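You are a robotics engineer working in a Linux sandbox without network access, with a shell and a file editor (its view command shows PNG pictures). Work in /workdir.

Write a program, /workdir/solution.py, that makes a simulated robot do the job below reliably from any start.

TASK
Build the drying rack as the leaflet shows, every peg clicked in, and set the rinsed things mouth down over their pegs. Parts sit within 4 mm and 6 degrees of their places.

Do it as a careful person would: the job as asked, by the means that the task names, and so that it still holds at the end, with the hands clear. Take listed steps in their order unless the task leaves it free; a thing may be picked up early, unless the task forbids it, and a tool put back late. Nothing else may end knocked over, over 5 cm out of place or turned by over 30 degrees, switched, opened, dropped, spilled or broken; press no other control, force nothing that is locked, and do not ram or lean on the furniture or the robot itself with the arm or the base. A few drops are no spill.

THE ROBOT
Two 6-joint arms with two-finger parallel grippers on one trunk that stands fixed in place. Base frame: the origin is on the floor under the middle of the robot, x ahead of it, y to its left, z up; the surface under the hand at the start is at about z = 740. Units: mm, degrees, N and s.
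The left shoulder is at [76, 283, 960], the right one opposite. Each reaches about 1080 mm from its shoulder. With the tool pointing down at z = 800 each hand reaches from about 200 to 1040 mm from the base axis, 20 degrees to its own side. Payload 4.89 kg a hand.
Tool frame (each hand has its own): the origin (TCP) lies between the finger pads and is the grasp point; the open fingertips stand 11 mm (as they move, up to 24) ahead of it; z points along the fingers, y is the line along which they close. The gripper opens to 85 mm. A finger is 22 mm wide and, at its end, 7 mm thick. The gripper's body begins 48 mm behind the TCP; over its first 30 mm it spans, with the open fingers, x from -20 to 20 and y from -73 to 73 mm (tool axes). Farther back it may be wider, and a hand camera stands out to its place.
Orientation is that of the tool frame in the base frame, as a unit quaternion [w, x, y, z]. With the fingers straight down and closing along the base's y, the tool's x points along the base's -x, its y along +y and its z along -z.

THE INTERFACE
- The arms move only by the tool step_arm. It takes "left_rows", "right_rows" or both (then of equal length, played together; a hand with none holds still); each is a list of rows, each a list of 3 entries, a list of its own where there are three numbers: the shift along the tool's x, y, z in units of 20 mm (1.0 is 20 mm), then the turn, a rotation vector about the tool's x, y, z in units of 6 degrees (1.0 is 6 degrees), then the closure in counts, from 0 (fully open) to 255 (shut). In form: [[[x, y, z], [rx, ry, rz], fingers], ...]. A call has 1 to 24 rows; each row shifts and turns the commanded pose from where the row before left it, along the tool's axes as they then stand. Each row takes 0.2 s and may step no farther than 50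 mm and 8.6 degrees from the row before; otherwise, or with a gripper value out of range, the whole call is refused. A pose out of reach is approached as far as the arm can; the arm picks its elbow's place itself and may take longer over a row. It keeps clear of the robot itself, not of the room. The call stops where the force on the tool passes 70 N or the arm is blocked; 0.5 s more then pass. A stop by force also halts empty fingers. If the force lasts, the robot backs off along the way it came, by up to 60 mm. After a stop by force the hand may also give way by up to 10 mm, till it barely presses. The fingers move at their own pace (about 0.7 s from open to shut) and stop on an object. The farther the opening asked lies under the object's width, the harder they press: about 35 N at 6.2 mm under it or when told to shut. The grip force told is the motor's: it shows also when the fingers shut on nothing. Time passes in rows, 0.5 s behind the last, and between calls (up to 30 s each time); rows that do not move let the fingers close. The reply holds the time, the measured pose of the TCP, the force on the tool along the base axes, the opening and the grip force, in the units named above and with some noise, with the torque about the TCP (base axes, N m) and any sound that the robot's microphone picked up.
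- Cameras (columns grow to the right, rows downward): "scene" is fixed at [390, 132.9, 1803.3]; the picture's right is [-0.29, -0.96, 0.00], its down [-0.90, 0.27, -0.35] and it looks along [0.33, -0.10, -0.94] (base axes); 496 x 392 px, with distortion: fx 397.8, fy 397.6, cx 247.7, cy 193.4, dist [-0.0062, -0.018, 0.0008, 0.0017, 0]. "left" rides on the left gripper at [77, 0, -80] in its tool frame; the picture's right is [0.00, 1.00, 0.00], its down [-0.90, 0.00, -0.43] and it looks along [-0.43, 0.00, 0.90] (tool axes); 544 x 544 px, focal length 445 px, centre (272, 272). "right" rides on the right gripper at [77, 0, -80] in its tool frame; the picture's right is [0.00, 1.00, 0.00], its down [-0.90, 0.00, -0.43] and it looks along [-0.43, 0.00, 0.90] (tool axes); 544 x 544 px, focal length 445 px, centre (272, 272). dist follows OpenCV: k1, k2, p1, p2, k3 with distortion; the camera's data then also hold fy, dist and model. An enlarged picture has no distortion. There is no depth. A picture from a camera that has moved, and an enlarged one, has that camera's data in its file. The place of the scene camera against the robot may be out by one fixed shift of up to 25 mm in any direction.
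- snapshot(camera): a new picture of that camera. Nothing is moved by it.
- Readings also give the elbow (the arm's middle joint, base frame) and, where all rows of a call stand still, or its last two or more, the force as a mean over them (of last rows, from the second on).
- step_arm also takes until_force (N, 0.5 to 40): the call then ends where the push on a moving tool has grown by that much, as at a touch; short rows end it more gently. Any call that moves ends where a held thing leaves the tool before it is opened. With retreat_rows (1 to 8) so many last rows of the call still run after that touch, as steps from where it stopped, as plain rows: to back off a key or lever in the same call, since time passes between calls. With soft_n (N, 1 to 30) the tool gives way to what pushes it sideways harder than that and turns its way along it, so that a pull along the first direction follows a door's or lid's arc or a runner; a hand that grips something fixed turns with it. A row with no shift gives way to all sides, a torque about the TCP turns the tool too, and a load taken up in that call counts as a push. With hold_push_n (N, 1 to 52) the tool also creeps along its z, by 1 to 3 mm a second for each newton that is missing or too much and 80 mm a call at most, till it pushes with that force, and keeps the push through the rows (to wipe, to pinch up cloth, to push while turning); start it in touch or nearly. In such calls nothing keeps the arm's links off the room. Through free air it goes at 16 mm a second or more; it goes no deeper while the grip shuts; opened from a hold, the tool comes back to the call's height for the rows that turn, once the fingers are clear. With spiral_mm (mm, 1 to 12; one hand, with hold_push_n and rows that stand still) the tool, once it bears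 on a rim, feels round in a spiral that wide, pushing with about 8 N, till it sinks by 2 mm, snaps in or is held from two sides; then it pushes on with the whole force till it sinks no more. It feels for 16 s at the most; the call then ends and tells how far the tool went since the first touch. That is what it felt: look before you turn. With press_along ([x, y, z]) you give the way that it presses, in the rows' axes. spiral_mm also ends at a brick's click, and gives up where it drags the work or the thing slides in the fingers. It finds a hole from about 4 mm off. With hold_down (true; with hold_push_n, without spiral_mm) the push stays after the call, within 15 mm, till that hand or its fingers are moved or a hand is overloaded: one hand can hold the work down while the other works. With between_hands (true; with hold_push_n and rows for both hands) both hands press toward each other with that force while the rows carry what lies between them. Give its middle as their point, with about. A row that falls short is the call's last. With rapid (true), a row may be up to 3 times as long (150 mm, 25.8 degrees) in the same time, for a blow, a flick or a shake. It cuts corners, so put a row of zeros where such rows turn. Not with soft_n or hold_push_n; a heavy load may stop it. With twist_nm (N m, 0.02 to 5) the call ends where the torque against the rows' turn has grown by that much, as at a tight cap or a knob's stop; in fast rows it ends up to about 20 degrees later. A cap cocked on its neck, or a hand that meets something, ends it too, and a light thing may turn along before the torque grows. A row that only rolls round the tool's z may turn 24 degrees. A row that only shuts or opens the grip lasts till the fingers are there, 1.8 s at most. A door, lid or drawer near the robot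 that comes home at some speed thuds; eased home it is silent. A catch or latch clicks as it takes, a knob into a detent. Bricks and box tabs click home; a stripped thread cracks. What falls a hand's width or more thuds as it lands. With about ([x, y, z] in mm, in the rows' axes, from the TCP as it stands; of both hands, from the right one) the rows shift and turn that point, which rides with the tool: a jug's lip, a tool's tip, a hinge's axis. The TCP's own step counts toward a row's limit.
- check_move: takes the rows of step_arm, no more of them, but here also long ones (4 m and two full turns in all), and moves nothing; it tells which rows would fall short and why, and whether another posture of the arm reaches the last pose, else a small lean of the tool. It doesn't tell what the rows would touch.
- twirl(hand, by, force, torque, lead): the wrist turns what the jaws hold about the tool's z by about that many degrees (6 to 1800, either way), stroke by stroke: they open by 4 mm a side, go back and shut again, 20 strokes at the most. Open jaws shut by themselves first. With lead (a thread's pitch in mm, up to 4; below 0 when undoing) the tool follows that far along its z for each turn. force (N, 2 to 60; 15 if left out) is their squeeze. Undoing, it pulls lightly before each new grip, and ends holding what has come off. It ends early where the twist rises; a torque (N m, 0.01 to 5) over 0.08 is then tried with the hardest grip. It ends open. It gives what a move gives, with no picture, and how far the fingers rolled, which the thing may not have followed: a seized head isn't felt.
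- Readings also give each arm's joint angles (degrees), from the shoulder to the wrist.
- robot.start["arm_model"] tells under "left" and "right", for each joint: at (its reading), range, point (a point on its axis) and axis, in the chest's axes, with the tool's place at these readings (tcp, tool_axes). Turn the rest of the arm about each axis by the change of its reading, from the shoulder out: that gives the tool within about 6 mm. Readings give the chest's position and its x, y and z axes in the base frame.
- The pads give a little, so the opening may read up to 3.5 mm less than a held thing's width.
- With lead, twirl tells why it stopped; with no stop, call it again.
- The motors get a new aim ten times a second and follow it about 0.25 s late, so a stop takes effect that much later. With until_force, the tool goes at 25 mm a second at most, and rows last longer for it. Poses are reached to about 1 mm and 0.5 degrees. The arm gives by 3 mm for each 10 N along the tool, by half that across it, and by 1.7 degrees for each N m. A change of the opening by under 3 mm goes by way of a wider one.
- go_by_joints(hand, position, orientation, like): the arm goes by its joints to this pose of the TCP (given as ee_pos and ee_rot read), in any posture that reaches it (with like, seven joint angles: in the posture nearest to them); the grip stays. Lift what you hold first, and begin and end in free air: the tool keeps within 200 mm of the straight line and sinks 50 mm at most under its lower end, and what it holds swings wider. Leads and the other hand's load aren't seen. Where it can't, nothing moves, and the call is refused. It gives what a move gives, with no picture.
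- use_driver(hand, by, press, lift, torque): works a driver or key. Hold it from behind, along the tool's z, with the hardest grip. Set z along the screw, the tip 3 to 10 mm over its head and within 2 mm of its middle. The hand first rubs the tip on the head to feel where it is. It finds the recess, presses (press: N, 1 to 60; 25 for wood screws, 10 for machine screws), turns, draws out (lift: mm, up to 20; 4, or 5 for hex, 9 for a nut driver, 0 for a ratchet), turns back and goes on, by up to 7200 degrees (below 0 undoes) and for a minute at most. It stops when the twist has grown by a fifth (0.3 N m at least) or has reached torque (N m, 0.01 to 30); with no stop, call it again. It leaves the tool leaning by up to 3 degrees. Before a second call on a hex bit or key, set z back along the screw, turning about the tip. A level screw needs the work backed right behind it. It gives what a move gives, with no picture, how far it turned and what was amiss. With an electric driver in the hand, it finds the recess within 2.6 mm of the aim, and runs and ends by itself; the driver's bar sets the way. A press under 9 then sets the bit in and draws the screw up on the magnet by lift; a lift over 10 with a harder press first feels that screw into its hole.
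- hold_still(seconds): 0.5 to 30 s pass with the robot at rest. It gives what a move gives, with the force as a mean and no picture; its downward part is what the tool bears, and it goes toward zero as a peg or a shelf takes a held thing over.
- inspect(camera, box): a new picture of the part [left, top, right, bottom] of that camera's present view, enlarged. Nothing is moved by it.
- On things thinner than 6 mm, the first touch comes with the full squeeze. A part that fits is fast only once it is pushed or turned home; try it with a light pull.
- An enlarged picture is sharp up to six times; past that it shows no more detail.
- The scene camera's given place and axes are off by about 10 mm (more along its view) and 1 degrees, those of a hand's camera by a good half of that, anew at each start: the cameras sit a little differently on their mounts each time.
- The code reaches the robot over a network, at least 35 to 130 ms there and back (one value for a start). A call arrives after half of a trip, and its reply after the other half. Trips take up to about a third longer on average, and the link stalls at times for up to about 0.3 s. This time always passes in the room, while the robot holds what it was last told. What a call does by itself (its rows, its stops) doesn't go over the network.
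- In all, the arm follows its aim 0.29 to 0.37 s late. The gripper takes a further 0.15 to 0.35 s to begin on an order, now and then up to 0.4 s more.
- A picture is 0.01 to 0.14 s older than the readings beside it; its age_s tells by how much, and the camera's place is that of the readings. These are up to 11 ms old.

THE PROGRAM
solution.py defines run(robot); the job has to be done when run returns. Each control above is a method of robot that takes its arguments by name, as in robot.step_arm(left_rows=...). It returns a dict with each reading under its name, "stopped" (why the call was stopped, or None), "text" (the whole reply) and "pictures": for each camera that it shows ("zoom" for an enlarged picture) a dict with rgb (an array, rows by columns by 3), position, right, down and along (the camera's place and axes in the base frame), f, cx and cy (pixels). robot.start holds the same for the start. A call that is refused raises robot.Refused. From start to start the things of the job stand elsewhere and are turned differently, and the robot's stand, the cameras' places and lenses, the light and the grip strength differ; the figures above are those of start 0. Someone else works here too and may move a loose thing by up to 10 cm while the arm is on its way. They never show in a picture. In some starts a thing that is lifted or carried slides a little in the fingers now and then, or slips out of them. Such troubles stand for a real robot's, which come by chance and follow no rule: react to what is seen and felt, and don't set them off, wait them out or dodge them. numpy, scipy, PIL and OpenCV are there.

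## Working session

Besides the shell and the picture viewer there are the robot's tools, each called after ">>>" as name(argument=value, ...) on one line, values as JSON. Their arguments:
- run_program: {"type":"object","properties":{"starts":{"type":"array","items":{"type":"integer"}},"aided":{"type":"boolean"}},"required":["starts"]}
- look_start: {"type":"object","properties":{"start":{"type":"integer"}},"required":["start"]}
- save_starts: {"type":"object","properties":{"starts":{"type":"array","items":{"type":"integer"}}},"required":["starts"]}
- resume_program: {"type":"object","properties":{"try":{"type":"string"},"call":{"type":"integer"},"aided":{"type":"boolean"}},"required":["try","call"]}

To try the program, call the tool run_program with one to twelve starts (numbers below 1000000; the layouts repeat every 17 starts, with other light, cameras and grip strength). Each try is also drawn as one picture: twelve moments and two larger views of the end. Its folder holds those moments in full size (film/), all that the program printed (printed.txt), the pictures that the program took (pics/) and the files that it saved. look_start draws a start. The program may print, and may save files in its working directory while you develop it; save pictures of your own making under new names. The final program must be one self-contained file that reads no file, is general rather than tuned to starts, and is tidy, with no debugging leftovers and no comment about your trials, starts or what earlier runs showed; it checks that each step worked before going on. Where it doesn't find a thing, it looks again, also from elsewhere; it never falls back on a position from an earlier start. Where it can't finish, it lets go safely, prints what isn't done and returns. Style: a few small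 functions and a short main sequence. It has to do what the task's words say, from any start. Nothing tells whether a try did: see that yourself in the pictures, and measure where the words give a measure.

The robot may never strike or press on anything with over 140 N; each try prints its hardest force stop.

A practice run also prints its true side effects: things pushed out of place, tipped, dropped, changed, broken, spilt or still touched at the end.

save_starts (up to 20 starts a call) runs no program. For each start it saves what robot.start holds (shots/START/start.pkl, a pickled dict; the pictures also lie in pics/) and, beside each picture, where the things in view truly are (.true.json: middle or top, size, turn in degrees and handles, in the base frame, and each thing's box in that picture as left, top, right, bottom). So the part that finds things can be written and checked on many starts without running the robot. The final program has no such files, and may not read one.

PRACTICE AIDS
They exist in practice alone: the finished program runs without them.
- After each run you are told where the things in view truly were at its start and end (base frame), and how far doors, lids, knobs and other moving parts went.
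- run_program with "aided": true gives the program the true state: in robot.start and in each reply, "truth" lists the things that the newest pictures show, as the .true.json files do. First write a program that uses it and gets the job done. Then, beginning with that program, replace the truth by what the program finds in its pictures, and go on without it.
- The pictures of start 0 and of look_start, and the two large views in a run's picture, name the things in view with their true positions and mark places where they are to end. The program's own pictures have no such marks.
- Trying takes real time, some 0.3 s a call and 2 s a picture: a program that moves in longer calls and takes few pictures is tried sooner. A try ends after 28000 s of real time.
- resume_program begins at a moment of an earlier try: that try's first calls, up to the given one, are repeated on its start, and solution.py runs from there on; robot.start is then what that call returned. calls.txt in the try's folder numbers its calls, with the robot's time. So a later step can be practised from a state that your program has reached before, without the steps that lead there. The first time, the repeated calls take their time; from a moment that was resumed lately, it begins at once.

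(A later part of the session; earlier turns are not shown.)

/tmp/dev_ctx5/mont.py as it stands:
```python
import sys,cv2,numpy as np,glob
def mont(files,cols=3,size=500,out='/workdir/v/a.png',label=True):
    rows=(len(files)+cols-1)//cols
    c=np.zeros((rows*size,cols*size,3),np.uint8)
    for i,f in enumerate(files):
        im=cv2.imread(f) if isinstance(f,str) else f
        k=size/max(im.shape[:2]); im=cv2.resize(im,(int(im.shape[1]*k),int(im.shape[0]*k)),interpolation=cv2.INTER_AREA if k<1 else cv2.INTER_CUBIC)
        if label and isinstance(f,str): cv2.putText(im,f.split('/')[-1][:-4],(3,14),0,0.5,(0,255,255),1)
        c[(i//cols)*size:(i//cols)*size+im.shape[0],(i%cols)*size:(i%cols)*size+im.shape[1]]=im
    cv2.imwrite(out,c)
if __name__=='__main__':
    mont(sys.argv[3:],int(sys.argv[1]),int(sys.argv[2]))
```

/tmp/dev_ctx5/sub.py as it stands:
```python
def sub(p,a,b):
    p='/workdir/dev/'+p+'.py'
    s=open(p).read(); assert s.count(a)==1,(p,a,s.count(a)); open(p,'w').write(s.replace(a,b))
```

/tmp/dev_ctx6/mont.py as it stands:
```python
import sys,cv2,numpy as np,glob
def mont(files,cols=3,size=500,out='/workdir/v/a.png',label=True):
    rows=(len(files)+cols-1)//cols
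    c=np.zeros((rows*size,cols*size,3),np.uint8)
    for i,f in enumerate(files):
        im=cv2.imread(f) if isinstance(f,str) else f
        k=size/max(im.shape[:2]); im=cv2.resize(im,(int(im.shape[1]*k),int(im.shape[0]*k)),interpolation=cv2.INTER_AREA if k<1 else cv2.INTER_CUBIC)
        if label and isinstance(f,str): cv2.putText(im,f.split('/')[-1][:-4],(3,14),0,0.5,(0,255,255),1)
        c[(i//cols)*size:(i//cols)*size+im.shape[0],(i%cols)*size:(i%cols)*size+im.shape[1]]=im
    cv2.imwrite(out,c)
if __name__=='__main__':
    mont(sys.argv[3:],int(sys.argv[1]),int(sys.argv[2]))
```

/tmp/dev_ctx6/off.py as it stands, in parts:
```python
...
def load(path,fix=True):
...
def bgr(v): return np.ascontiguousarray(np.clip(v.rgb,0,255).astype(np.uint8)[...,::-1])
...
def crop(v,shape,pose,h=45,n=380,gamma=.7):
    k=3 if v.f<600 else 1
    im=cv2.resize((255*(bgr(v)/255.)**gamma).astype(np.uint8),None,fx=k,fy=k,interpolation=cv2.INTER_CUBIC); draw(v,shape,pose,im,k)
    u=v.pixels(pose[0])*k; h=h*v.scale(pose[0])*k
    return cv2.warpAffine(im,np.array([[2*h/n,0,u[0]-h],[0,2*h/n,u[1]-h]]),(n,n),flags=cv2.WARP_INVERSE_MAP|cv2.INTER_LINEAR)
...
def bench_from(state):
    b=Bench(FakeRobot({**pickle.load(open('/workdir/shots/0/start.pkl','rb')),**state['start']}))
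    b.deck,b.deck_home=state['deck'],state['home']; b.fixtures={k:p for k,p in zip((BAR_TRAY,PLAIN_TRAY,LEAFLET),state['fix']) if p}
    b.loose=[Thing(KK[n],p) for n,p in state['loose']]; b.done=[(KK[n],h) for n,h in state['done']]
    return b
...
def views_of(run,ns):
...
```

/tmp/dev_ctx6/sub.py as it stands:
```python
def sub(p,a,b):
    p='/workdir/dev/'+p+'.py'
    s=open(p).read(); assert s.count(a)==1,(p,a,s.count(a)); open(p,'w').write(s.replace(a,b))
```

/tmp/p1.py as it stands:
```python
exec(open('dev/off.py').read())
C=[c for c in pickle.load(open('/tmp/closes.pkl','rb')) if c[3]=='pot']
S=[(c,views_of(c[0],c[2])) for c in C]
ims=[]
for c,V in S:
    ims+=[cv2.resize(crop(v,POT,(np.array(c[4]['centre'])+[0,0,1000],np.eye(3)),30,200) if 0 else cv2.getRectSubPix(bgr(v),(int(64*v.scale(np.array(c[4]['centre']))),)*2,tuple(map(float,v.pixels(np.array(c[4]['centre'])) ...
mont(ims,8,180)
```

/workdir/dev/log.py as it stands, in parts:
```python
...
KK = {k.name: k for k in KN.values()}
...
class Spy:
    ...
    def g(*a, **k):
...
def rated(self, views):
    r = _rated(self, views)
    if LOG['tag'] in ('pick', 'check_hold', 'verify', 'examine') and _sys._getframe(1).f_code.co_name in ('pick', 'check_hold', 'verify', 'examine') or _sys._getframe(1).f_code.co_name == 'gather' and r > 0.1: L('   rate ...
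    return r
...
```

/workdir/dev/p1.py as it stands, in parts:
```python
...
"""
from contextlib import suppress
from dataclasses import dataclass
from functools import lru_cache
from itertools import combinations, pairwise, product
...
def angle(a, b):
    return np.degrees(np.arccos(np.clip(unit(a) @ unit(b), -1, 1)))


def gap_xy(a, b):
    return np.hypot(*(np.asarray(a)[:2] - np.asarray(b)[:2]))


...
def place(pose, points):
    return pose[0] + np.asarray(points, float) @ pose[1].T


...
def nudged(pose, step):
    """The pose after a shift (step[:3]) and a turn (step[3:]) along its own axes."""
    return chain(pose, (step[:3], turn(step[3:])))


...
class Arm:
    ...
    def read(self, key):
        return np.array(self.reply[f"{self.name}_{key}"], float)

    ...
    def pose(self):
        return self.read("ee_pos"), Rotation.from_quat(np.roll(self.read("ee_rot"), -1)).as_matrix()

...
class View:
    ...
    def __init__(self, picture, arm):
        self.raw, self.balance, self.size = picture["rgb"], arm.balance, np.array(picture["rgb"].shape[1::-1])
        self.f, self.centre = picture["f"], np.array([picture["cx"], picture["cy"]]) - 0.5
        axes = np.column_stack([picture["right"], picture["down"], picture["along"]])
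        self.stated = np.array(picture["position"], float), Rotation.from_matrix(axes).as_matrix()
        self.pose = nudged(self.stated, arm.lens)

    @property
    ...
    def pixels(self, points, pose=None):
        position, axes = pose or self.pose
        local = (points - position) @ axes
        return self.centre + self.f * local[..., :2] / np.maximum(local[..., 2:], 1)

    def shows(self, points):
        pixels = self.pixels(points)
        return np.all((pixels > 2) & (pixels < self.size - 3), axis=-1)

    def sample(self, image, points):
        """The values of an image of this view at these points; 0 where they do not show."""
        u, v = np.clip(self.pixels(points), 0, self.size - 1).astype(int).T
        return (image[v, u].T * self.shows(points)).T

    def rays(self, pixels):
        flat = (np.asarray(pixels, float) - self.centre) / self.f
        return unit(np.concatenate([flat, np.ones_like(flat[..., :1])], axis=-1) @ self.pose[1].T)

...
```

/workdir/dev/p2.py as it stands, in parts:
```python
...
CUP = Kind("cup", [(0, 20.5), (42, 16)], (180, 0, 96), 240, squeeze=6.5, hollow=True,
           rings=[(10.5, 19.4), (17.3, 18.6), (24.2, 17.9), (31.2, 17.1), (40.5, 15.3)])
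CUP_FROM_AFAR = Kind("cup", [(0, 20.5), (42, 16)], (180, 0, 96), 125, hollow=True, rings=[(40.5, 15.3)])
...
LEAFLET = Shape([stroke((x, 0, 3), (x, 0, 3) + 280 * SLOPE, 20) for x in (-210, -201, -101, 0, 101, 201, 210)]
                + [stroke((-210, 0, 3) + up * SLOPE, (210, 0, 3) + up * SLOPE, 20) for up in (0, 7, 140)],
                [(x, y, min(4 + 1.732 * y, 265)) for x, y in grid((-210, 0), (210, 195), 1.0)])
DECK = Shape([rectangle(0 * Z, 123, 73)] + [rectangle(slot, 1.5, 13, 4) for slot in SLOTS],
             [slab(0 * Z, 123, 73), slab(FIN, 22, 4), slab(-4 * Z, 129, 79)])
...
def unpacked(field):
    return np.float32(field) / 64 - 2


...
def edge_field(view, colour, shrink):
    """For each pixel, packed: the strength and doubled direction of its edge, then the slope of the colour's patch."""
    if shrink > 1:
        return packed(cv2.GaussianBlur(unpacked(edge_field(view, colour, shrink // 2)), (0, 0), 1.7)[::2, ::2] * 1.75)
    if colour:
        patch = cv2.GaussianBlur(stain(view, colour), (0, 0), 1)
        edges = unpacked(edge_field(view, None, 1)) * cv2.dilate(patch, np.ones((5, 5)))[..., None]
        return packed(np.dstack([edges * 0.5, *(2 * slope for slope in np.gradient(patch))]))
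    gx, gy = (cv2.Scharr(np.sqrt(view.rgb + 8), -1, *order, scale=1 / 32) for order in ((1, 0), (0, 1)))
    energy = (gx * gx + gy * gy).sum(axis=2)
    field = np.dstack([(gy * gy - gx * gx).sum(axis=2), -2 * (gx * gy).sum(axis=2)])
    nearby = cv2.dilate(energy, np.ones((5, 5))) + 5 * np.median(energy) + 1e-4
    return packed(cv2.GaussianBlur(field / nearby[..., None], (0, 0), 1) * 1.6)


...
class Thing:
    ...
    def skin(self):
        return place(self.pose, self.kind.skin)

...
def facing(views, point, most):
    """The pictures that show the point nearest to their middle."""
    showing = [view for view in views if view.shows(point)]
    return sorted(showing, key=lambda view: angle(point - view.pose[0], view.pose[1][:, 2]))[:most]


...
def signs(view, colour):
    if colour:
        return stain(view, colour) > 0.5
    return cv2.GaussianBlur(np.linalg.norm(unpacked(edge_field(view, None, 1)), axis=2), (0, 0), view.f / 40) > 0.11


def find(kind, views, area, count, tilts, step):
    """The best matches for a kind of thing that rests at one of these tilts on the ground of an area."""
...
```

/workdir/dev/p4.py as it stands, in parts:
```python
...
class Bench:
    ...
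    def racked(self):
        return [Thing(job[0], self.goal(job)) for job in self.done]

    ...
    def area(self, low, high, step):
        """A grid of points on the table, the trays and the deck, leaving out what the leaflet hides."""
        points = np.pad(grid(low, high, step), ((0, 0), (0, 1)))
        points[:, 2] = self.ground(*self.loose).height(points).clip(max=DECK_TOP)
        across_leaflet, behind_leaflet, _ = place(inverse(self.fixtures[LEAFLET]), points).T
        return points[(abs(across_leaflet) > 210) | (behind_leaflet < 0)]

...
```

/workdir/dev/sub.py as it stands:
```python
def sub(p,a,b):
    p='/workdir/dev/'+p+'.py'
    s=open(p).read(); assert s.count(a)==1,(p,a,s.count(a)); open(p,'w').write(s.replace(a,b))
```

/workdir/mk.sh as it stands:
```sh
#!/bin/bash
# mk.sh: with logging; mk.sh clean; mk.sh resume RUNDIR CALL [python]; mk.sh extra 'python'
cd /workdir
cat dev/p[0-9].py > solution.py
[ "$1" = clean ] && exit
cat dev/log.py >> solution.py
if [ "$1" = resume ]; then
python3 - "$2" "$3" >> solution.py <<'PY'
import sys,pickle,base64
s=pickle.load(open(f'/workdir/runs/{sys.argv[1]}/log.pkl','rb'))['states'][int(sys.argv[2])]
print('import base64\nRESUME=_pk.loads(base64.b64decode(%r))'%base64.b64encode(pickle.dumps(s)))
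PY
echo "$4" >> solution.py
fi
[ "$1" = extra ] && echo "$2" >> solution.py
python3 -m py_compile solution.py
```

View /workdir/v/a.png

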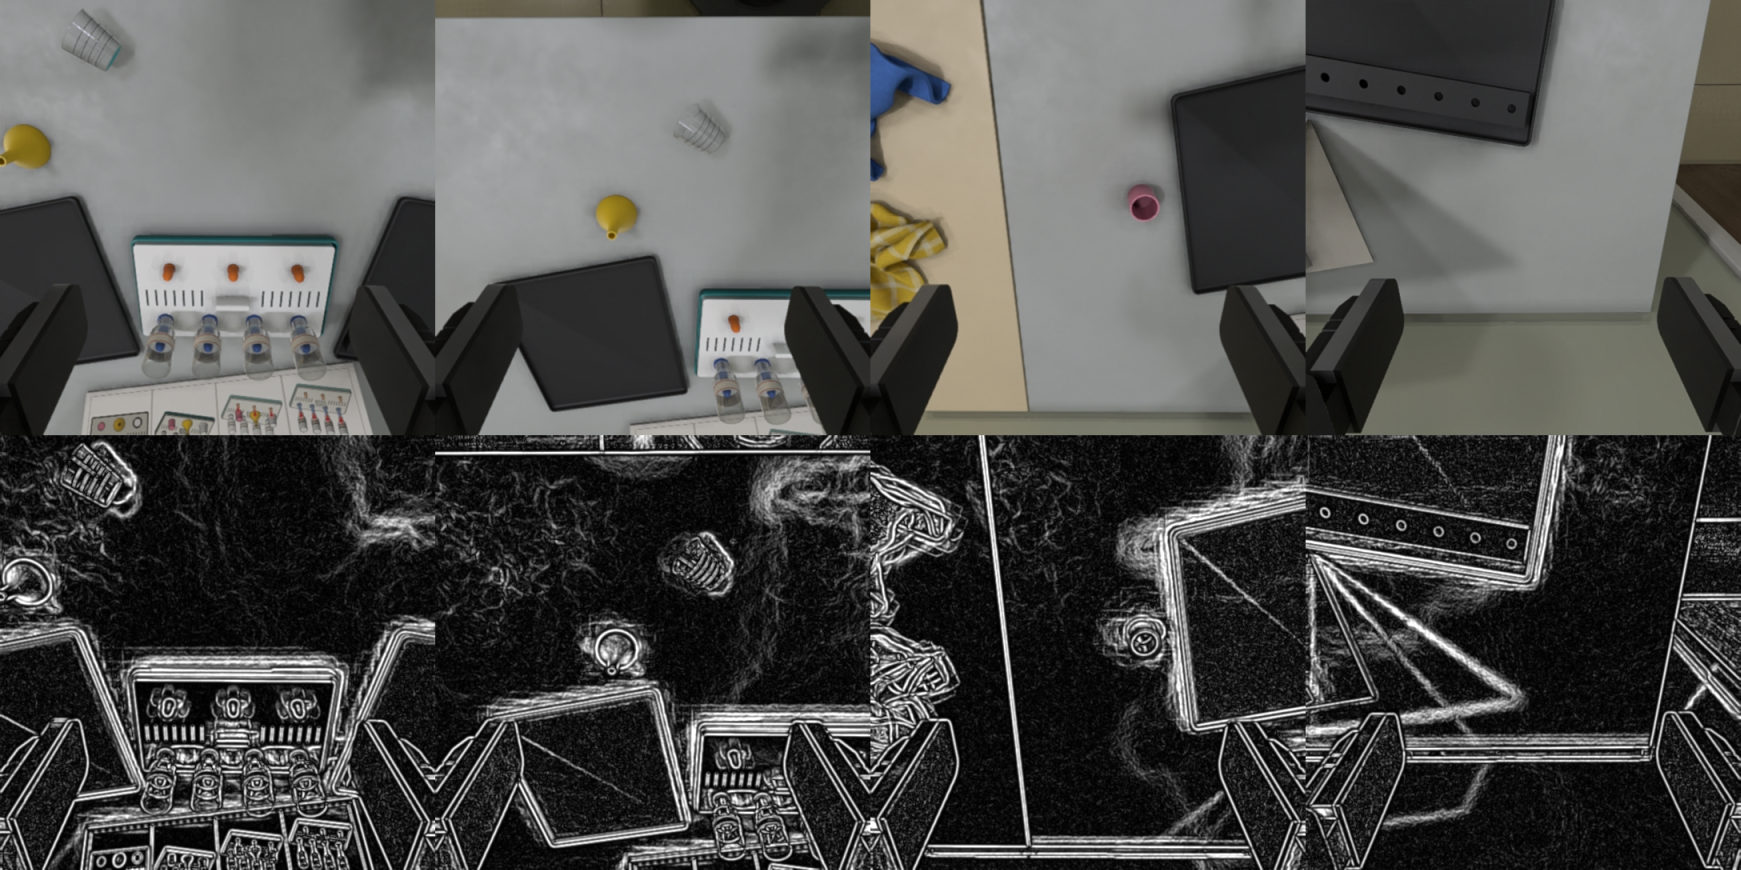

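```bash
cd /workdir; cat > dev/drops.py <<'E'
"where dropped things were let go and where they were found again"
import sys,glob,re
for pat in sys.argv[1:]:
  for f in sorted(glob.glob(f'/workdir/runs/{pat}*/log.txt')):
    lines=open(f).read().split('\n')
    for i,l in enumerate(lines):
        if 'INJECTED' in l or ('left the tool' in l and '>' in l):
            h=next(m for m in lines[i::-1] if ' held [' in m); g=next(m for m in lines[i::-1] if re.search(r's +take ',m))
            kind=re.search(r'\] (tall peg|short peg|bottle|cup|pot|funnel) \[',h)
            kind=kind[1] if kind else 'deck'
            stage=next((m for m in lines[i:] if '!!' in m),'')[10:].split()[1]
            end=next((j for j in range(i,len(lines)) if 'persist install' in lines[j]),len(lines))
            ex=[m for m in lines[i:end] if re.search(r'= %s \[.*rated'%kind,m)]
            n=sum(1 for m in lines[i:end] if re.search(r's +survey $',m)); w=sum(1 for m in lines[i:end] if '!! examine' in m)
            print(f.split('/')[-2],l.split()[0],'inj' if 'INJ' in l else 'NAT',kind,stage,f"+{int(l.split()[1][:-1])-int(g.split()[1][:-1])}s",re.search(r'\[[^]]*\]',l)[0],'->',[re.sub(r' err.*rated','',m.split('=')[1].split(kind)[1])[:-7].strip() for m in ex[:2]],f'surveys {n} wrong {w}')
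E
python3 dev/drops.py 024 026 027 028 029
```

```text
024_start43 304 NAT short peg !! +17s [500.2 154.4 886.3] -> ['[553.   50.  748.1] tilt 95 1.06'] surveys 1 wrong 0
024_start48 150 NAT tall peg !! +11s [562.7 -60.  935. ] -> ['[882.8 148.9 771.7] tilt 0 0.96'] surveys 1 wrong 0
024_start49 286 NAT short peg !! +14s [522.3 159.8 885.2] -> ['[556.7  40.3 748. ] tilt 95 0.93'] surveys 1 wrong 0
024_start49 510 NAT bottle !! +23s [ 515.6  -92.5 1001. ] -> ['[516.5 -24.8 756.9] tilt 90 0.91', '[ 904.5 -319.   779.6] tilt 180 0.82'] surveys 1 wrong 0
026_start38 297 NAT short peg !! +11s [631.  -88.7 909.3] -> ['[744.1  46.2 775.7] tilt 0 0.75'] surveys 1 wrong 0
026_start39 540 NAT cup !! +18s [531.2  32.2 994.9] -> ['[395.9 108.5 757.9] tilt 97 0.83', '[395.6 108.1 756.9] tilt 97 0.64'] surveys 1 wrong 2Traceback (most recent call last):
  File "/workdir/dev/drops.py", line 8, in <module>
    h=next(m for m in lines[i::-1] if ' held [' in m); g=next(m for m in lines[i::-1] if re.search(r's +take ',m))
StopIteration
```

```bash
cd /workdir; sed -i "s/h=next(m for m in lines\[i::-1\] if ' held \[' in m); g=next(m for m in lines\[i::-1\] if re.search(r's +take ',m))/h=next((m for m in lines[i::-1] if ' held [' in m),''); g=next((m for m in lines[i::-1] if re.search(r's +take ',m)),'0 0s')/; s/stage=next((m for m in lines\[i:\] if '!!' in m),'')\[10:\].split()\[1\]/stage=next((m for m in lines[i:] if '!!' in m),'!! x').split('!!')[1].split()[0]/" dev/drops.py; python3 dev/drops.py 024 026 027 028 029 | cut -c1-220
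```

```text
024_start43 304 NAT short peg put_down +17s [500.2 154.4 886.3] -> ['[553.   50.  748.1] tilt 95 1.06'] surveys 1 wrong 0
024_start48 150 NAT tall peg set_on_rack +11s [562.7 -60.  935. ] -> ['[882.8 148.9 771.7] tilt 0 0.96'] surveys 1 wrong 0
024_start49 286 NAT short peg put_down +14s [522.3 159.8 885.2] -> ['[556.7  40.3 748. ] tilt 95 0.93'] surveys 1 wrong 0
024_start49 510 NAT bottle set_on_rack +23s [ 515.6  -92.5 1001. ] -> ['[516.5 -24.8 756.9] tilt 90 0.91', '[ 904.5 -319.   779.6] tilt 180 0.82'] surveys 1 wrong 0
026_start38 297 NAT short peg set_on_rack +11s [631.  -88.7 909.3] -> ['[744.1  46.2 775.7] tilt 0 0.75'] surveys 1 wrong 0
026_start39 540 NAT cup hand_over +18s [531.2  32.2 994.9] -> ['[395.9 108.5 757.9] tilt 97 0.83', '[395.6 108.1 756.9] tilt 97 0.64'] surveys 1 wrong 2
026_start45 32 NAT deck carry_deck +55s [671.2 293.2 893.2] -> [] surveys 1 wrong 0
026_start45 373 NAT short peg set_on_rack +12s [711.6 -63.4 914.2] -> ['[837.2  95.4 747.3] tilt 94 1.16'] surveys 1 wrong 0
026_start51 235 NAT short peg set_on_rack +12s [625.6  41.  915.4] -> ['[689.1 144.4 761.9] tilt 0 0.84'] surveys 1 wrong 0
026_start51 638 NAT funnel set_on_rack +13s [ 650.5 -172.5  937.5] -> ['[ 682.4 -346.5  772.1] tilt 0 0.87'] surveys 1 wrong 0
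027_start56 406 NAT bottle hand_over +17s [ 519.4 -170.5  980.7] -> ['[ 333.7 -101.8  757.3] tilt 91 0.92', '[ 716.5 -379.9  780.4] tilt 180 0.97'] surveys 1 wrong 1
027_start63 525 NAT tall peg set_on_rack +13s [ 688.7 -213.8  939.7] -> ['[887.9 138.7 772.1] tilt 0 0.80'] surveys 1 wrong 0
028_start54 211 NAT tall peg set_on_rack +14s [ 665.1 -162.2  941.5] -> ['[761.3 -79.5 748.6] tilt 96 1.08'] surveys 1 wrong 0
028_start65 364 NAT short peg put_down +12s [846.1 111.8 886.2] -> ['[854.8 105.1 747.8] tilt 95 1.11', '[419.7  98.6 747.9] tilt 95 1.13'] surveys 1 wrong 0
029_start66 218 inj tall peg set_on_rack +17s [733.6 -45.5 939.2] -> ['[ 766.5 -152.8  748.8] tilt 96 1.07'] surveys 1 wrong 0
029_start66 335 inj short peg set_on_rack +18s [624.2  39.4 831.3] -> ['[624.6  40.3 775.3] tilt 0 0.85'] surveys 1 wrong 0
029_start66 582 inj bottle set_on_rack +28s [ 502.8  -75.8 1004.8] -> ['[649.1  38.8 777.7] tilt 91 0.94', '[ 737.6 -484.5  779.7] tilt 180 1.03'] surveys 1 wrong 0
029_start66 851 inj cup hand_over +17s [448.6 -39.1 925. ] -> ['[ 398.2 -123.9  757.2] tilt 98 0.80', '[ 398.6 -124.   756.5] tilt 97 0.73'] surveys 1 wrong 0
029_start66 998 inj pot hand_over +17s [561.6  87.2 967.8] -> [] surveys 4 wrong 0
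029_start67 185 inj tall peg set_on_rack +11s [745.9 390.3 833.2] -> ['[745.8 390.9 771.3] tilt 0 0.87'] surveys 1 wrong 0
029_start67 287 inj tall peg set_on_rack +18s [ 657.5 -174.8  834.2] -> ['[ 639.8 -261.7  755.4] tilt 101 1.04', '[419.4 300.2 748.9] tilt 96 1.01'] surveys 1 wrong 0
029_start67 486 inj short peg hand_over +17s [722.4 236.2 896.7] -> ['[694.5 336.6 752. ] tilt 94 1.05'] surveys 1 wrong 0
029_start67 604 inj bottle hand_over +18s [508.4 -47.9 978.5] -> ['[ 509.1 -122.2  756.8] tilt 90 0.91', '[ 522.2 -553.2  779.3] tilt 180 0.97'] surveys 1 wrong 0
029_start67 862 inj bottle hand_over +16s [473.7 206.9 894.6] -> ['[446.7 212.5 758.1] tilt 91 1.01', '[446.  212.5 756.6] tilt 87 0.76'] surveys 1 wrong 0
029_start67 1007 inj cup hand_over +17s [461.5 -46.3 913.7] -> ['[454.4 -39.2 761.1] tilt 180 1.20'] surveys 1 wrong 0
029_start67 1193 inj funnel set_on_rack +14s [570.6 -84.2 943.5] -> ['[575.7 -89.2 788.2] tilt 0 0.85'] surveys 1 wrong 0
029_start67 1302 inj pot set_on_rack +28s [ 570.3 -108.9  942.1] -> ['[441.2 -10.5 756.1] tilt 89 0.95'] surveys 1 wrong 0
029_start68 119 inj tall peg set_on_rack +15s [710.   50.6 939.1] -> ['[683.2 142.6 775.2] tilt 0 0.85'] surveys 1 wrong 0
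029_start68 402 NAT tall peg put_down +14s [737.7  39.3 891.5] -> ['[763.5  19.7 749.1] tilt 96 0.94'] surveys 1 wrong 0
029_start68 564 inj short peg set_on_rack +11s [889.4 357.  801.9] -> ['[889.3 355.7 755.7] tilt 0 0.98'] surveys 1 wrong 0
029_start68 780 inj bottle set_on_rack +28s [661.8 -75.6 983.5] -> ['[ 877.3 -382.   780.2] tilt 180 1.12', '[419.6 119.1 779.9] tilt 0 1.00'] surveys 4 wrong 45
029_start69 146 inj tall peg set_on_rack +15s [655.1 -57.7 940.1] -> ['[764.8 319.9 765.6] tilt 70 0.70'] surveys 1 wrong 0
029_start69 614 inj bottle hand_over +17s [ 646.1 -396.6  949.3] -> ['[ 673. -358.  761.] tilt 90 1.24', '[ 673.2 -358.2  760.6] tilt 90 1.21'] surveys 1 wrong 0
029_start69 773 inj cup hand_over +18s [ 664.3 -259.1  939.2] -> ['[ 664.7 -516.3  761.5] tilt 0 1.16', '[ 664.4 -516.1  761.5] tilt 0 1.13'] surveys 1 wrong 0
029_start69 877 inj funnel take +11s [ 636.  -406.3  836.4] -> ['[ 636.4 -405.8  771.6] tilt 0 0.81', '[ 699.3 -405.4  772.6] tilt 0 0.89'] surveys 2 wrong 0
029_start69 1045 inj pot hand_over +23s [ 573.4 -138.3 1023.9] -> ['[ 598.3 -122.5  778. ] tilt 180 0.89', '[420.2 -99.2 758.1] tilt 180 1.13'] surveys 1 wrong 0
029_start70 125 inj tall peg set_on_rack +15s [686.2  82.4 926.7] -> ['[661.8 110.6 775.6] tilt 0 0.79'] surveys 1 wrong 0
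029_start70 533 inj bottle hand_over +16s [ 554.3 -198.1  939. ] -> ['[ 590.2 -210.9  758. ] tilt 91 1.05', '[ 749.  -373.5  784.1] tilt 180 1.20'] surveys 1 wrong 0
029_start70 673 inj bottle set_on_rack +26s [ 757.9 -173.2  969.3] -> ['[ 787.3 -253.1  757.4] tilt 91 1.02', '[ 787.4 -253.2  757.3] tilt 90 0.99'] surveys 1 wrong 1
029_start70 853 inj cup set_on_rack +28s [625.3 -42.8 958. ] -> ['[ 460.6 -213.6  758.2] tilt 96 0.74', '[ 460.6 -213.7  758. ] tilt 97 0.77'] surveys 1 wrong 4
029_start70 984 inj funnel set_on_rack +13s [ 735.4 -385.7  922.4] -> ['[ 766.4 -382.7  772.8] tilt 0 0.86'] surveys 1 wrong 0
029_start70 1083 inj pot hand_over +17s [533.   44.1 965.1] -> ['[469.7 319.8 756.6] tilt 90 1.00'] surveys 1 wrong 0
029_start71 299 NAT short peg put_down +11s [736.  161.1 815.5] -> ['[739.  157.6 762.5] tilt 64 0.70', '[420.    0.4 747.6] tilt 95 1.08'] surveys 1 wrong 0
029_start71 425 inj bottle hand_over +14s [ 417.1 -166.   951.6] -> ['[ 434.7 -174.7  758. ] tilt 90 0.93', '[ 487.8 -215.1  779.9] tilt 180 0.99'] surveys 1 wrong 0
029_start71 728 inj cup hand_over +21s [ 576.9 -141.5 1017.3] -> [] surveys 4 wrong 27
```

```bash
cd /workdir
cat > dev/lying.py <<'E'
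exec(open('/workdir/dev/off.py').read())
import time
CASES=[('024_start49',510,'bottle',(516.5,-24.8)),('026_start39',540,'cup',(396,108)),('027_start56',406,'bottle',(334,-102)),('029_start66',582,'bottle',(649,39)),
('029_start66',851,'cup',(398,-124)),('029_start67',604,'bottle',(509,-122)),('029_start67',862,'bottle',(447,212)),('029_start68',780,'bottle',(688,-62)),
('029_start69',614,'bottle',(673,-358)),('029_start69',773,'cup',(665,-516)),('029_start70',533,'bottle',(590,-211)),('029_start70',673,'bottle',(787,-253)),
('029_start70',853,'cup',(461,-214)),('029_start71',425,'bottle',(435,-175)),('029_start71',728,'cup',(323,-228)),('029_start71',785,'cup',(323,-228)),('028_start64',60,'bottle',(517,-115))]
def case(run,n):
    d=pickle.load(open(f'/workdir/runs/{run}/log.pkl','rb')); S=d['states']
    ns=[v['n'] for v in d['views'] if v['tag']=='survey' and v['n']>n][:32 if n==785 else 24]
    b=bench_from(S[max([k for k in S if k<n and S[k]['fix'][0]] or [min(k for k in S if S[k]['fix'][0])])])
    return views_of(run,ns),b
E
cat > /tmp/a.py <<'E'
exec(open('/workdir/dev/lying.py').read())
import copy
def without_lines(view):
    lines = cv2.HoughLinesP(cv2.Canny(view.raw, 12, 30), 1, np.pi / 360, 60, minLineLength=110, maxLineGap=4)
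    mask = np.ones(view.size[::-1], np.float32)
    for a in np.reshape([] if lines is None else lines,(-1,2,2)).astype(int).tolist(): cv2.line(mask, *a, 0, 7)
    return mask
ims=[]
for (run,n,k,p),i in zip([CASES[j] for j in (14,7,8,3)],(0,4,5,4)):
    V,b=case(run,n); v=facing(V,np.array([*p,760]),2)[0]; t=time.time(); m=without_lines(v); print(time.time()-t)
    ims.append(np.vstack([bgr(v),cv2.cvtColor(np.uint8(np.clip(np.linalg.norm(unpacked(edge_field(v,None,1)),axis=2)*255*m,0,255)),cv2.COLOR_GRAY2BGR)]))
cv2.imwrite('v/a.png',cv2.resize(np.hstack(ims),None,fx=.8,fy=.8,interpolation=cv2.INTER_AREA))
E
python3 /tmp/a.py
```

```text
0.025792598724365234
0.026285886764526367
0.04429364204406738
0.03891706466674805
```

View /workdir/v/a.png

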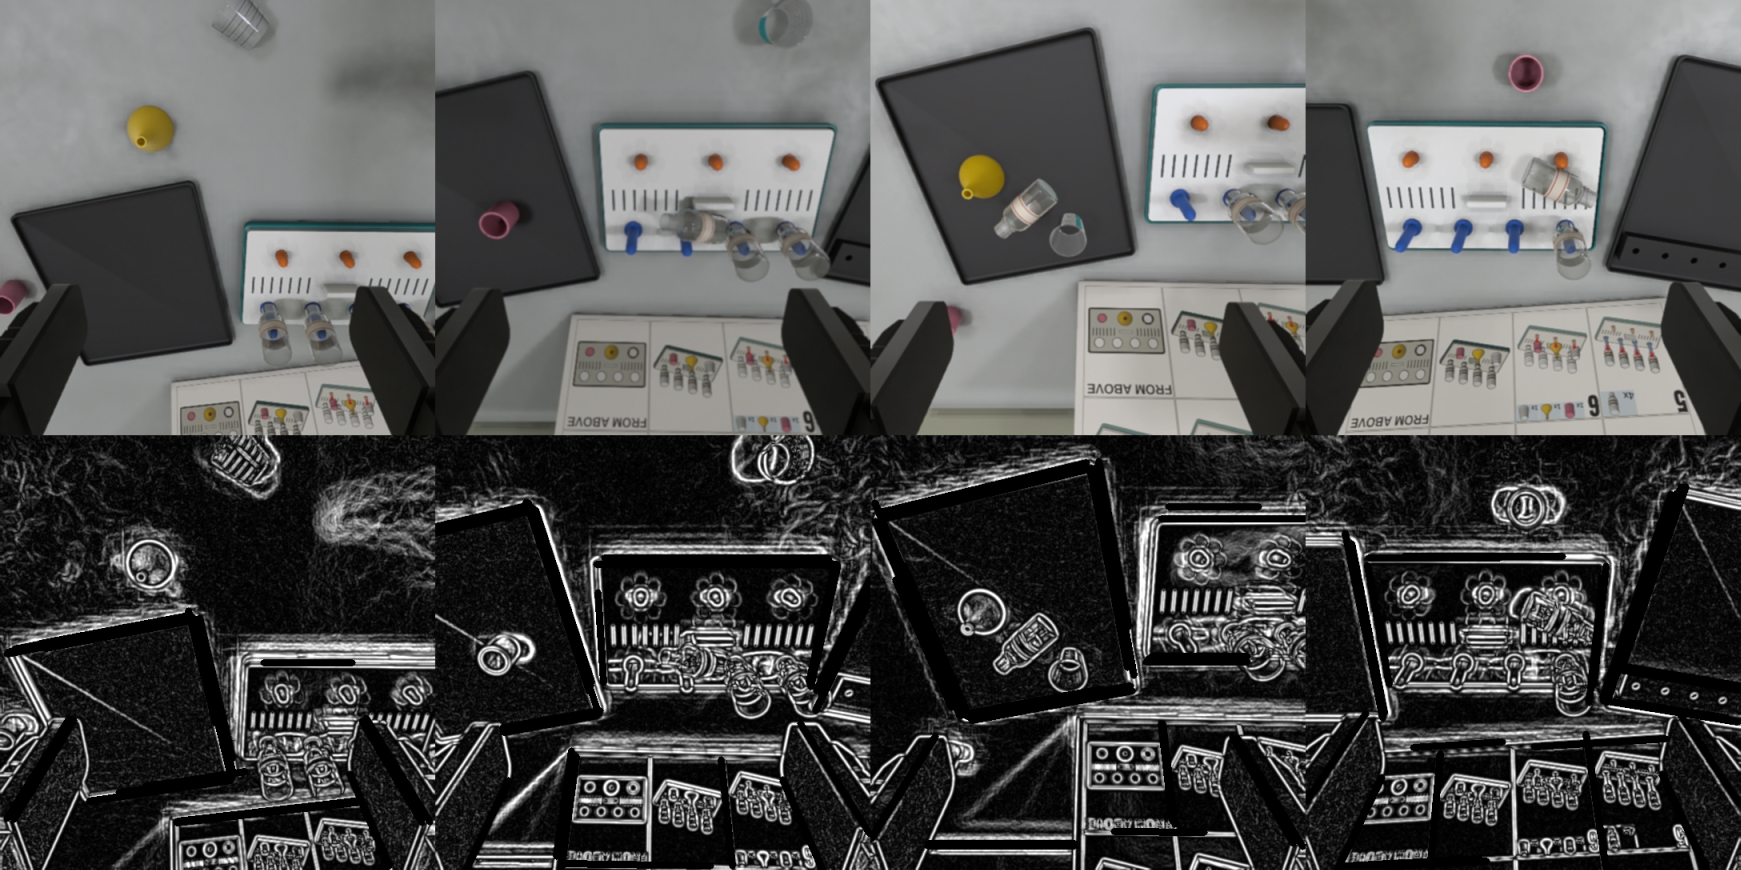

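```bash
cd /workdir; cat > /tmp/e.py <<'E'
exec(open('dev/sub.py').read())
sub('p1','''        self.pose = nudged(self.stated, arm.lens)
''','''        self.pose, self.mask = nudged(self.stated, arm.lens), np.float32(1)
''')
sub('p1','''    def rays(self, pixels):''','''    def blind_to(self, points):
        """The same view, in which edges at and near these points do not count."""
        view, mask = copy(self), np.ones(self.size[::-1], np.float32)
        u, v = self.pixels(points[self.shows(points)]).astype(int).T
        mask[v, u] = 0
        view.mask = cv2.erode(mask, np.ones((19, 19)))
        return view

    def rays(self, pixels):''')
sub('p1','''from contextlib import suppress
''','''from contextlib import suppress
from copy import copy
''')
sub('p2','''cv2.GaussianBlur(field / nearby[..., None], (0, 0), 1) * 1.6)''','''cv2.GaussianBlur(field * (view.mask / nearby)[..., None], (0, 0), 1) * 1.6)''')
E
python3 /tmp/e.py
cat > /tmp/a.py <<'E'
exec(open('/workdir/dev/lying.py').read())
def lines(b): return np.vstack([place(pose, shape.edges[:3].T) for shape, pose in {**b.fixtures, DECK: b.deck}.items()]+[t.skin[::20] for t in b.racked()+[t for t in b.loose if t.kind is not kind]])
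for run,n,k,p in CASES[int(sys.argv[1])::2]:
    try: V,b=case(run,n)
    except Exception as e: print(run,e); continue
    kind=KK[k]; area=b.area((290, -700), (1060, 620), 4); M=[v.blind_to(lines(b)) for v in V]
    print(run,n,k)
    for name,kd,views in [('old',CUP_FROM_AFAR if kind is CUP else kind,V),('mask',CUP_FROM_AFAR if kind is CUP else kind,M)]+[('rings',CUP,M)]*(kind is CUP):
        t=time.time(); r=find(kd,views,area,3,kind.tilts[1:],4)
        print('   ',name,f'{time.time()-t:.0f}s',' '.join(('*' if gap_xy(x.pose[0],p)<14 else '')+f'{x.rated(views):.2f}' for x in r),flush=True)
    edge_field.cache_clear(); signs.cache_clear()
E
(OMP_NUM_THREADS=1 python3 /tmp/a.py 0 > /tmp/o0 2>&1 & OMP_NUM_THREADS=1 python3 /tmp/a.py 1 > /tmp/o1 2>&1; wait); cat /tmp/o0 /tmp/o1
```

```text
Still running in the background as job /tmp/bash_jobs.1000/ae8dda44525f (pid 5668).
```

```bash
cat /tmp/o0 /tmp/o1
```

```text
024_start49 510 bottle
    old 94s *0.60 0.51 0.49 0.40 0.33 0.23 0.17
    mask 73s *0.38 0.14 0.11 0.04 0.00
027_start56 406 bottle
    old 103s *0.52 0.36 0.29 0.15 0.00
    mask 91s *0.52 *0.20 0.15 0.12 0.11 0.00
029_start66 851 cup
    old 42s 0.40 0.39 0.35 0.34 0.28 0.27 0.27 0.17
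    mask 31s 0.35 0.34 0.31 0.31 0.31 0.29 0.27 0.27 0.25 0.23
    rings 69s 0.32 0.32 0.30 0.29 0.28 0.28 0.28 0.09
029_start67 862 bottle
    old 104s *0.70 0.55 0.52 0.48 0.30 0.25 0.16 0.16 0.14
    mask 81s *0.66 *0.23 0.20 0.07 0.04 0.00 0.00
029_start69 614 bottle
    old 89s *0.82 0.43 0.41 0.40 0.31 0.28 0.22 0.10 0.03
    mask 82s *0.70 *0.21 0.10 0.00 0.00 0.00
029_start70 533 bottle
    old 105s *0.65 0.41 0.39
    mask 80s *0.63 0.17 0.14 0.08 0.06 0.00
029_start70 853 cup
    old 41s *0.32 0.30
    mask 29s 0.36 *0.32 0.31
    rings 63s 0.32 0.32 0.32 0.27 *0.26 0.23
026_start39 540 cup
    old 37s 0.43 0.43 0.41 0.41 0.24
    mask 34s 0.43 0.34 0.23
    rings 64s 0.32 0.31 0.27
029_start66 582 bottle
    old 90s 0.52 *0.51 0.42 0.26 0.13 0.10 0.10 0.02
    mask 83s 0.16 0.15 0.15 0.12 0.00
029_start67 604 bottle
    old 113s *0.72 *0.37 0.36 0.31 0.23 0.23 0.00
    mask 84s *0.72 *0.36 0.15 0.03 0.01 0.00
029_start68 780 bottle
    old 108s 0.55 0.55 0.43 0.39 0.31 0.26 0.23 0.17
    mask 80s 0.22 0.20 0.14 0.12
029_start69 773 cup
    old 42s *0.62 0.45 0.35 0.23
    mask 35s *0.62 0.42 *0.34 0.27 *0.23 0.22 0.17 0.17 0.14
    rings 75s 0.42 0.33 0.33 0.32 *0.29 0.28 0.27 0.27 0.26 0.26 0.26
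029_start70 673 bottle
    old 100s *0.51 0.49 0.43 0.40 0.33 0.15 0.09 0.00
    mask 79s *0.38 0.18 0.17 0.10 0.08 0.06 0.01 0.00
029_start71 425 bottle
    old 97s *0.70 0.15 0.14 0.09
```

```bash
cd /workdir; kill -- -$(cat /tmp/bash_jobs.1000/ae8dda44525f/pid) 2>/dev/null; sleep 1; cat > /tmp/a.py <<'E'
exec(open('/workdir/dev/lying.py').read())
def lines(b): return np.vstack([place(pose, shape.edges[:3].T) for shape, pose in {**b.fixtures, DECK: b.deck}.items()]+[t.skin[::20] for t in b.racked()+[t for t in b.loose if t.kind is not kind]])
ims=[]
for run,n,k,p in [CASES[i] for i in (4,1)]:
    V,b=case(run,n)
    kind=KK[k]; area=b.area((290, -700), (1060, 620), 4); M=[v.blind_to(lines(b)) for v in V]
    r=find(CUP_FROM_AFAR,M,area,3,kind.tilts[1:],4)
    print(run,[(x.pose[0].round().tolist(),round(angle(x.axis,Z)),round(x.rated(M),2)) for x in r])
    for kd in (CUP,CUP_FROM_AFAR):
        t=find(kd,M,b.area(np.array(p)-12,np.array(p)+12,4),1,(96,),4); print(' true',[(x.pose[0].round().tolist(),round(x.rated(M),2)) for x in t])
    row=r[:4]+t[:1]
    ims.append(np.hstack([crop(facing(M,x.pose[0],1)[0],x.kind,x.pose,70,300) for x in (row*2)[:5]]))
cv2.imwrite('v/a.png',np.vstack(ims))
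E
time python3 /tmp/a.py
```

```text
029_start66 [([392.0, -138.0, 759.0], 83, np.float64(0.35)), ([657.0, 122.0, 757.0], 98, np.float64(0.34)), ([690.0, 439.0, 762.0], 94, np.float64(0.31)), ([648.0, 122.0, 756.0], 100, np.float64(0.31)), ([699.0, 437.0, 760.0], 94, np.float64(0.29)), ([605.0, 453.0, 757.0], 91, np.float64(0.29)), ([661.0, 443.0, 762.0], 88, np.float64(0.27)), ([662.0, 444.0, 766.0], 93, np.float64(0.26)), ([620.0, 122.0, 756.0], 99, np.float64(0.25)), ([603.0, 83.0, 782.0], 93, np.float64(0.23))]
 true [([400.0, -125.0, 757.0], np.float64(0.22)), ([403.0, -116.0, 760.0], np.float64(0.04))]
 true [([392.0, -138.0, 759.0], np.float64(0.35)), ([398.0, -113.0, 760.0], np.float64(0.23)), ([396.0, -129.0, 757.0], np.float64(0.21)), ([403.0, -117.0, 758.0], np.float64(0.2)), ([392.0, -137.0, 755.0], np.float64(0.17))]
026_start39 [([516.0, -654.0, 758.0], 106, np.float64(0.42)), ([547.0, 90.0, 759.0], 100, np.float64(0.23))]
 true [([397.0, 108.0, 758.0], np.float64(0.17))]
 true [([396.0, 108.0, 758.0], np.float64(0.24)), ([388.0, 125.0, 760.0], np.float64(0.22)), ([403.0, 97.0, 762.0], np.float64(0.12)), ([394.0, 114.0, 758.0], np.float64(0.1))]
real	1m10.473s
user	1m9.900s
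sys	0m0.850s
```

View /workdir/v/a.png

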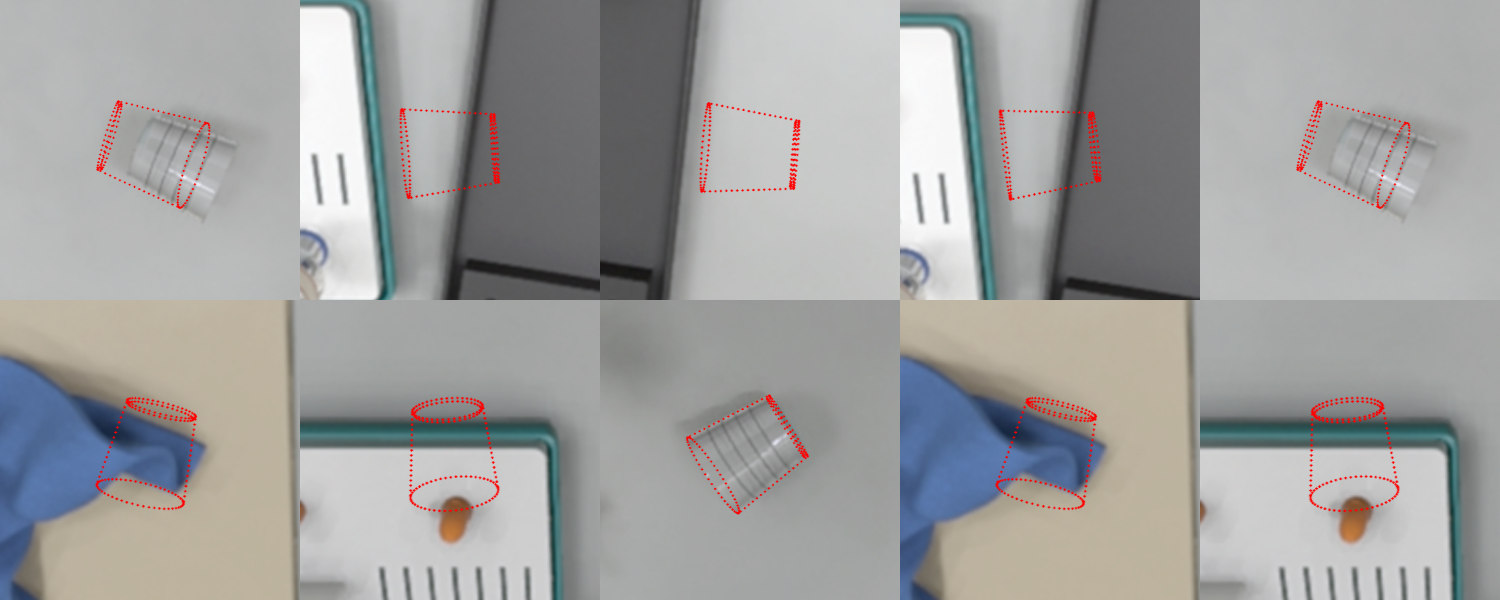

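```bash
cd /workdir; cat > /tmp/e.py <<'E'
exec(open('dev/sub.py').read())
sub('p1','''        self.pose, self.mask = nudged(self.stated, arm.lens), np.float32(1)
''','''        self.pose = nudged(self.stated, arm.lens)
''')
s=open('dev/p1.py').read(); a=s.index('    def blind_to'); b=s.index('    def rays'); open('dev/p1.py','w').write((s[:a]+s[b:]).replace('from copy import copy\n',''))
sub('p2','''field * (view.mask / nearby)[..., None]''','''field / nearby[..., None]''')
E
python3 /tmp/e.py
cat > /tmp/a.py <<'E'
exec(open('/workdir/dev/lying.py').read())
def known(b):
    rims=[place(pose, shape.edges[:3].T) for shape, pose in b.fixtures.items()]
    return np.vstack(rims+[place(b.deck,DECK.skin[::7]),place(b.fixtures[LEAFLET],LEAFLET.skin[::7])]+[t.skin[::20] for t in b.racked()+[t for t in b.loose if gap_xy(t.pose[0],p)>20]])
def strange_detail(view, known):
    shade = np.sqrt(view.gray + 8)
    detail = abs(shade - cv2.GaussianBlur(shade, (0, 0), 1.5))
    free = np.ones_like(shade)
    u, v = view.pixels(known[view.shows(known)]).astype(int).T
    free[v, u], free[355:] = 0, 0
    return cv2.GaussianBlur((detail > K * np.median(detail)) * cv2.erode(free, np.ones((21, 21))), (0, 0), 12)
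def strange_spots(views, area, known):
    spots = area + 18 * Z
    scores = np.sort([view.sample(strange_detail(view, known), spots) for view in views], axis=0)[-2]
    for _ in range(6):
        spot = spots[scores.argmax()]
        yield spot, scores.max()
        scores[np.linalg.norm(spots - spot, axis=1) < 60] = 0
ims=[]
for run,n,k,p in CASES:
    V,b=case(run,n)
    area=b.area((230, -700), (1060, 620), 4); kn=known(b)
    for K in (5,8):
        print(run[-2:],n,k,K,' '.join(f'*{s:.2f}({gap_xy(x,p):.0f})' if gap_xy(x,p)<35 else f'{s:.2f}@{x[0]:.0f},{x[1]:.0f}' for x,s in strange_spots(V,area,kn)),flush=True)
E
time python3 /tmp/a.py
```

```text
49 510 bottle 5 0.71@558,-700 *0.51(12) 0.35@818,560 0.35@518,-636 0.33@634,-628 0.33@450,-632
49 510 bottle 8 0.59@558,-700 *0.44(11) 0.33@518,-636 0.31@458,-636 0.31@614,-628 0.31@302,-632
39 540 cup 5 0.68@690,-692 *0.68(2) 0.64@518,-652 0.40@750,-700 0.39@714,620 0.37@566,616
39 540 cup 8 *0.55(2) 0.51@686,-688 0.49@518,-652 0.32@434,-580 0.32@566,616 0.32@498,-580
56 406 bottle 5 0.77@694,-688 0.69@510,-656 *0.59(10) 0.40@706,620 0.39@586,620 0.35@554,-700
56 406 bottle 8 0.63@690,-688 0.54@514,-656 *0.52(4) 0.34@582,616 0.33@670,-584 0.32@438,-580
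66 582 bottle 5 0.67@562,-700 0.40@734,608 0.38@310,-636 0.36@518,-636 0.35@698,-636 0.35@578,620
66 582 bottle 8 0.53@562,-700 0.35@310,-636 0.33@510,-636 0.33@734,608 0.32@702,-636 0.32@438,-636
66 851 cup 5 *0.71(0) 0.60@570,-692 0.48@718,600 0.40@818,564 0.35@726,-636 0.34@298,-636
66 851 cup 8 *0.60(0) 0.47@574,-692 0.39@718,600 0.33@818,560 0.32@298,-636 0.32@722,-636
67 604 bottle 5 *0.66(9) 0.40@670,516 0.40@610,-684 0.38@694,592 0.38@582,592 0.37@786,516
67 604 bottle 8 *0.57(9) 0.37@614,-684 0.34@518,-684 0.33@442,-684 0.33@746,-684 0.31@670,512
67 862 bottle 5 *0.70(10) 0.40@278,520 0.39@714,580 0.38@686,516 0.37@818,512 0.37@502,-684
67 862 bottle 8 *0.62(9) 0.36@278,520 0.35@502,-684 0.33@766,-684 0.32@614,-684 0.31@822,512
68 780 bottle 5 0.57@562,-700 0.45@266,164 0.44@266,224 0.39@266,64 0.37@482,-636 0.36@758,-636
68 780 bottle 8 0.44@562,-700 0.39@266,164 0.37@266,224 0.34@482,-636 0.33@266,68 0.32@758,-636
69 614 bottle 5 *0.68(6) 0.47@690,572 0.39@694,512 0.39@790,516 0.38@646,-684 0.37@510,-680
69 614 bottle 8 *0.61(7) 0.37@690,572 0.35@646,-684 0.34@510,-680 0.33@754,-684 0.32@450,-684
69 773 cup 5 *0.56(14) 0.42@798,568 0.41@682,580 0.39@270,516 0.39@682,520 0.38@638,-684
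69 773 cup 8 *0.41(12) 0.38@270,516 0.36@630,-680 0.35@498,-684 0.33@438,-684 0.33@686,580
70 533 bottle 5 *0.59(9) 0.44@310,48 0.44@718,532 0.42@634,340 0.41@310,-636 0.41@306,-396
70 533 bottle 8 *0.49(8) 0.38@310,44 0.37@310,-636 0.35@310,-396 0.33@314,-228 0.33@734,584
70 673 bottle 5 *0.60(11) 0.42@718,592 0.38@826,568 0.37@310,156 0.36@718,524 0.36@606,204
70 673 bottle 8 *0.49(11) 0.32@482,-684 0.32@314,156 0.31@658,-680 0.31@310,-432 0.30@310,-208
70 853 cup 5 *0.69(4) 0.43@310,360 0.43@738,580 0.42@310,-440 0.42@310,-644 0.42@834,564
70 853 cup 8 *0.54(12) 0.38@314,-412 0.36@314,368 0.36@314,-636 0.35@310,308 0.34@314,-472
71 425 bottle 5 *0.65(9) 0.40@702,556 0.40@798,516 0.39@798,576 0.38@466,-684 0.36@566,512
71 425 bottle 8 *0.57(9) 0.35@466,-684 0.33@722,-684 0.32@798,512 0.31@702,588 0.31@654,-684
71 728 cup 5 *0.68(1) 0.41@694,564 0.38@450,-684 0.37@566,516 0.36@706,-684 0.35@778,516
71 728 cup 8 *0.57(5) 0.36@450,-684 0.34@710,-684 0.32@510,-684 0.32@694,592 0.31@626,-684
71 785 cup 5 *0.73(5) 0.40@650,588 0.39@754,596 0.37@554,-684 0.37@442,-684 0.37@854,516
71 785 cup 8 *0.61(5) 0.35@550,-684 0.34@442,-684 0.34@730,-684 0.32@374,-684 0.32@658,584
64 60 bottle 5 0.72@686,-696 *0.65(14) 0.61@510,-660 0.42@750,-700 0.41@694,620 0.33@554,608
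64 60 bottle 8 0.58@682,-696 *0.55(14) 0.46@514,-660 0.36@694,620 0.31@750,-700 0.30@462,-584
real	0m32.391s
user	0m33.161s
sys	0m0.956s
```

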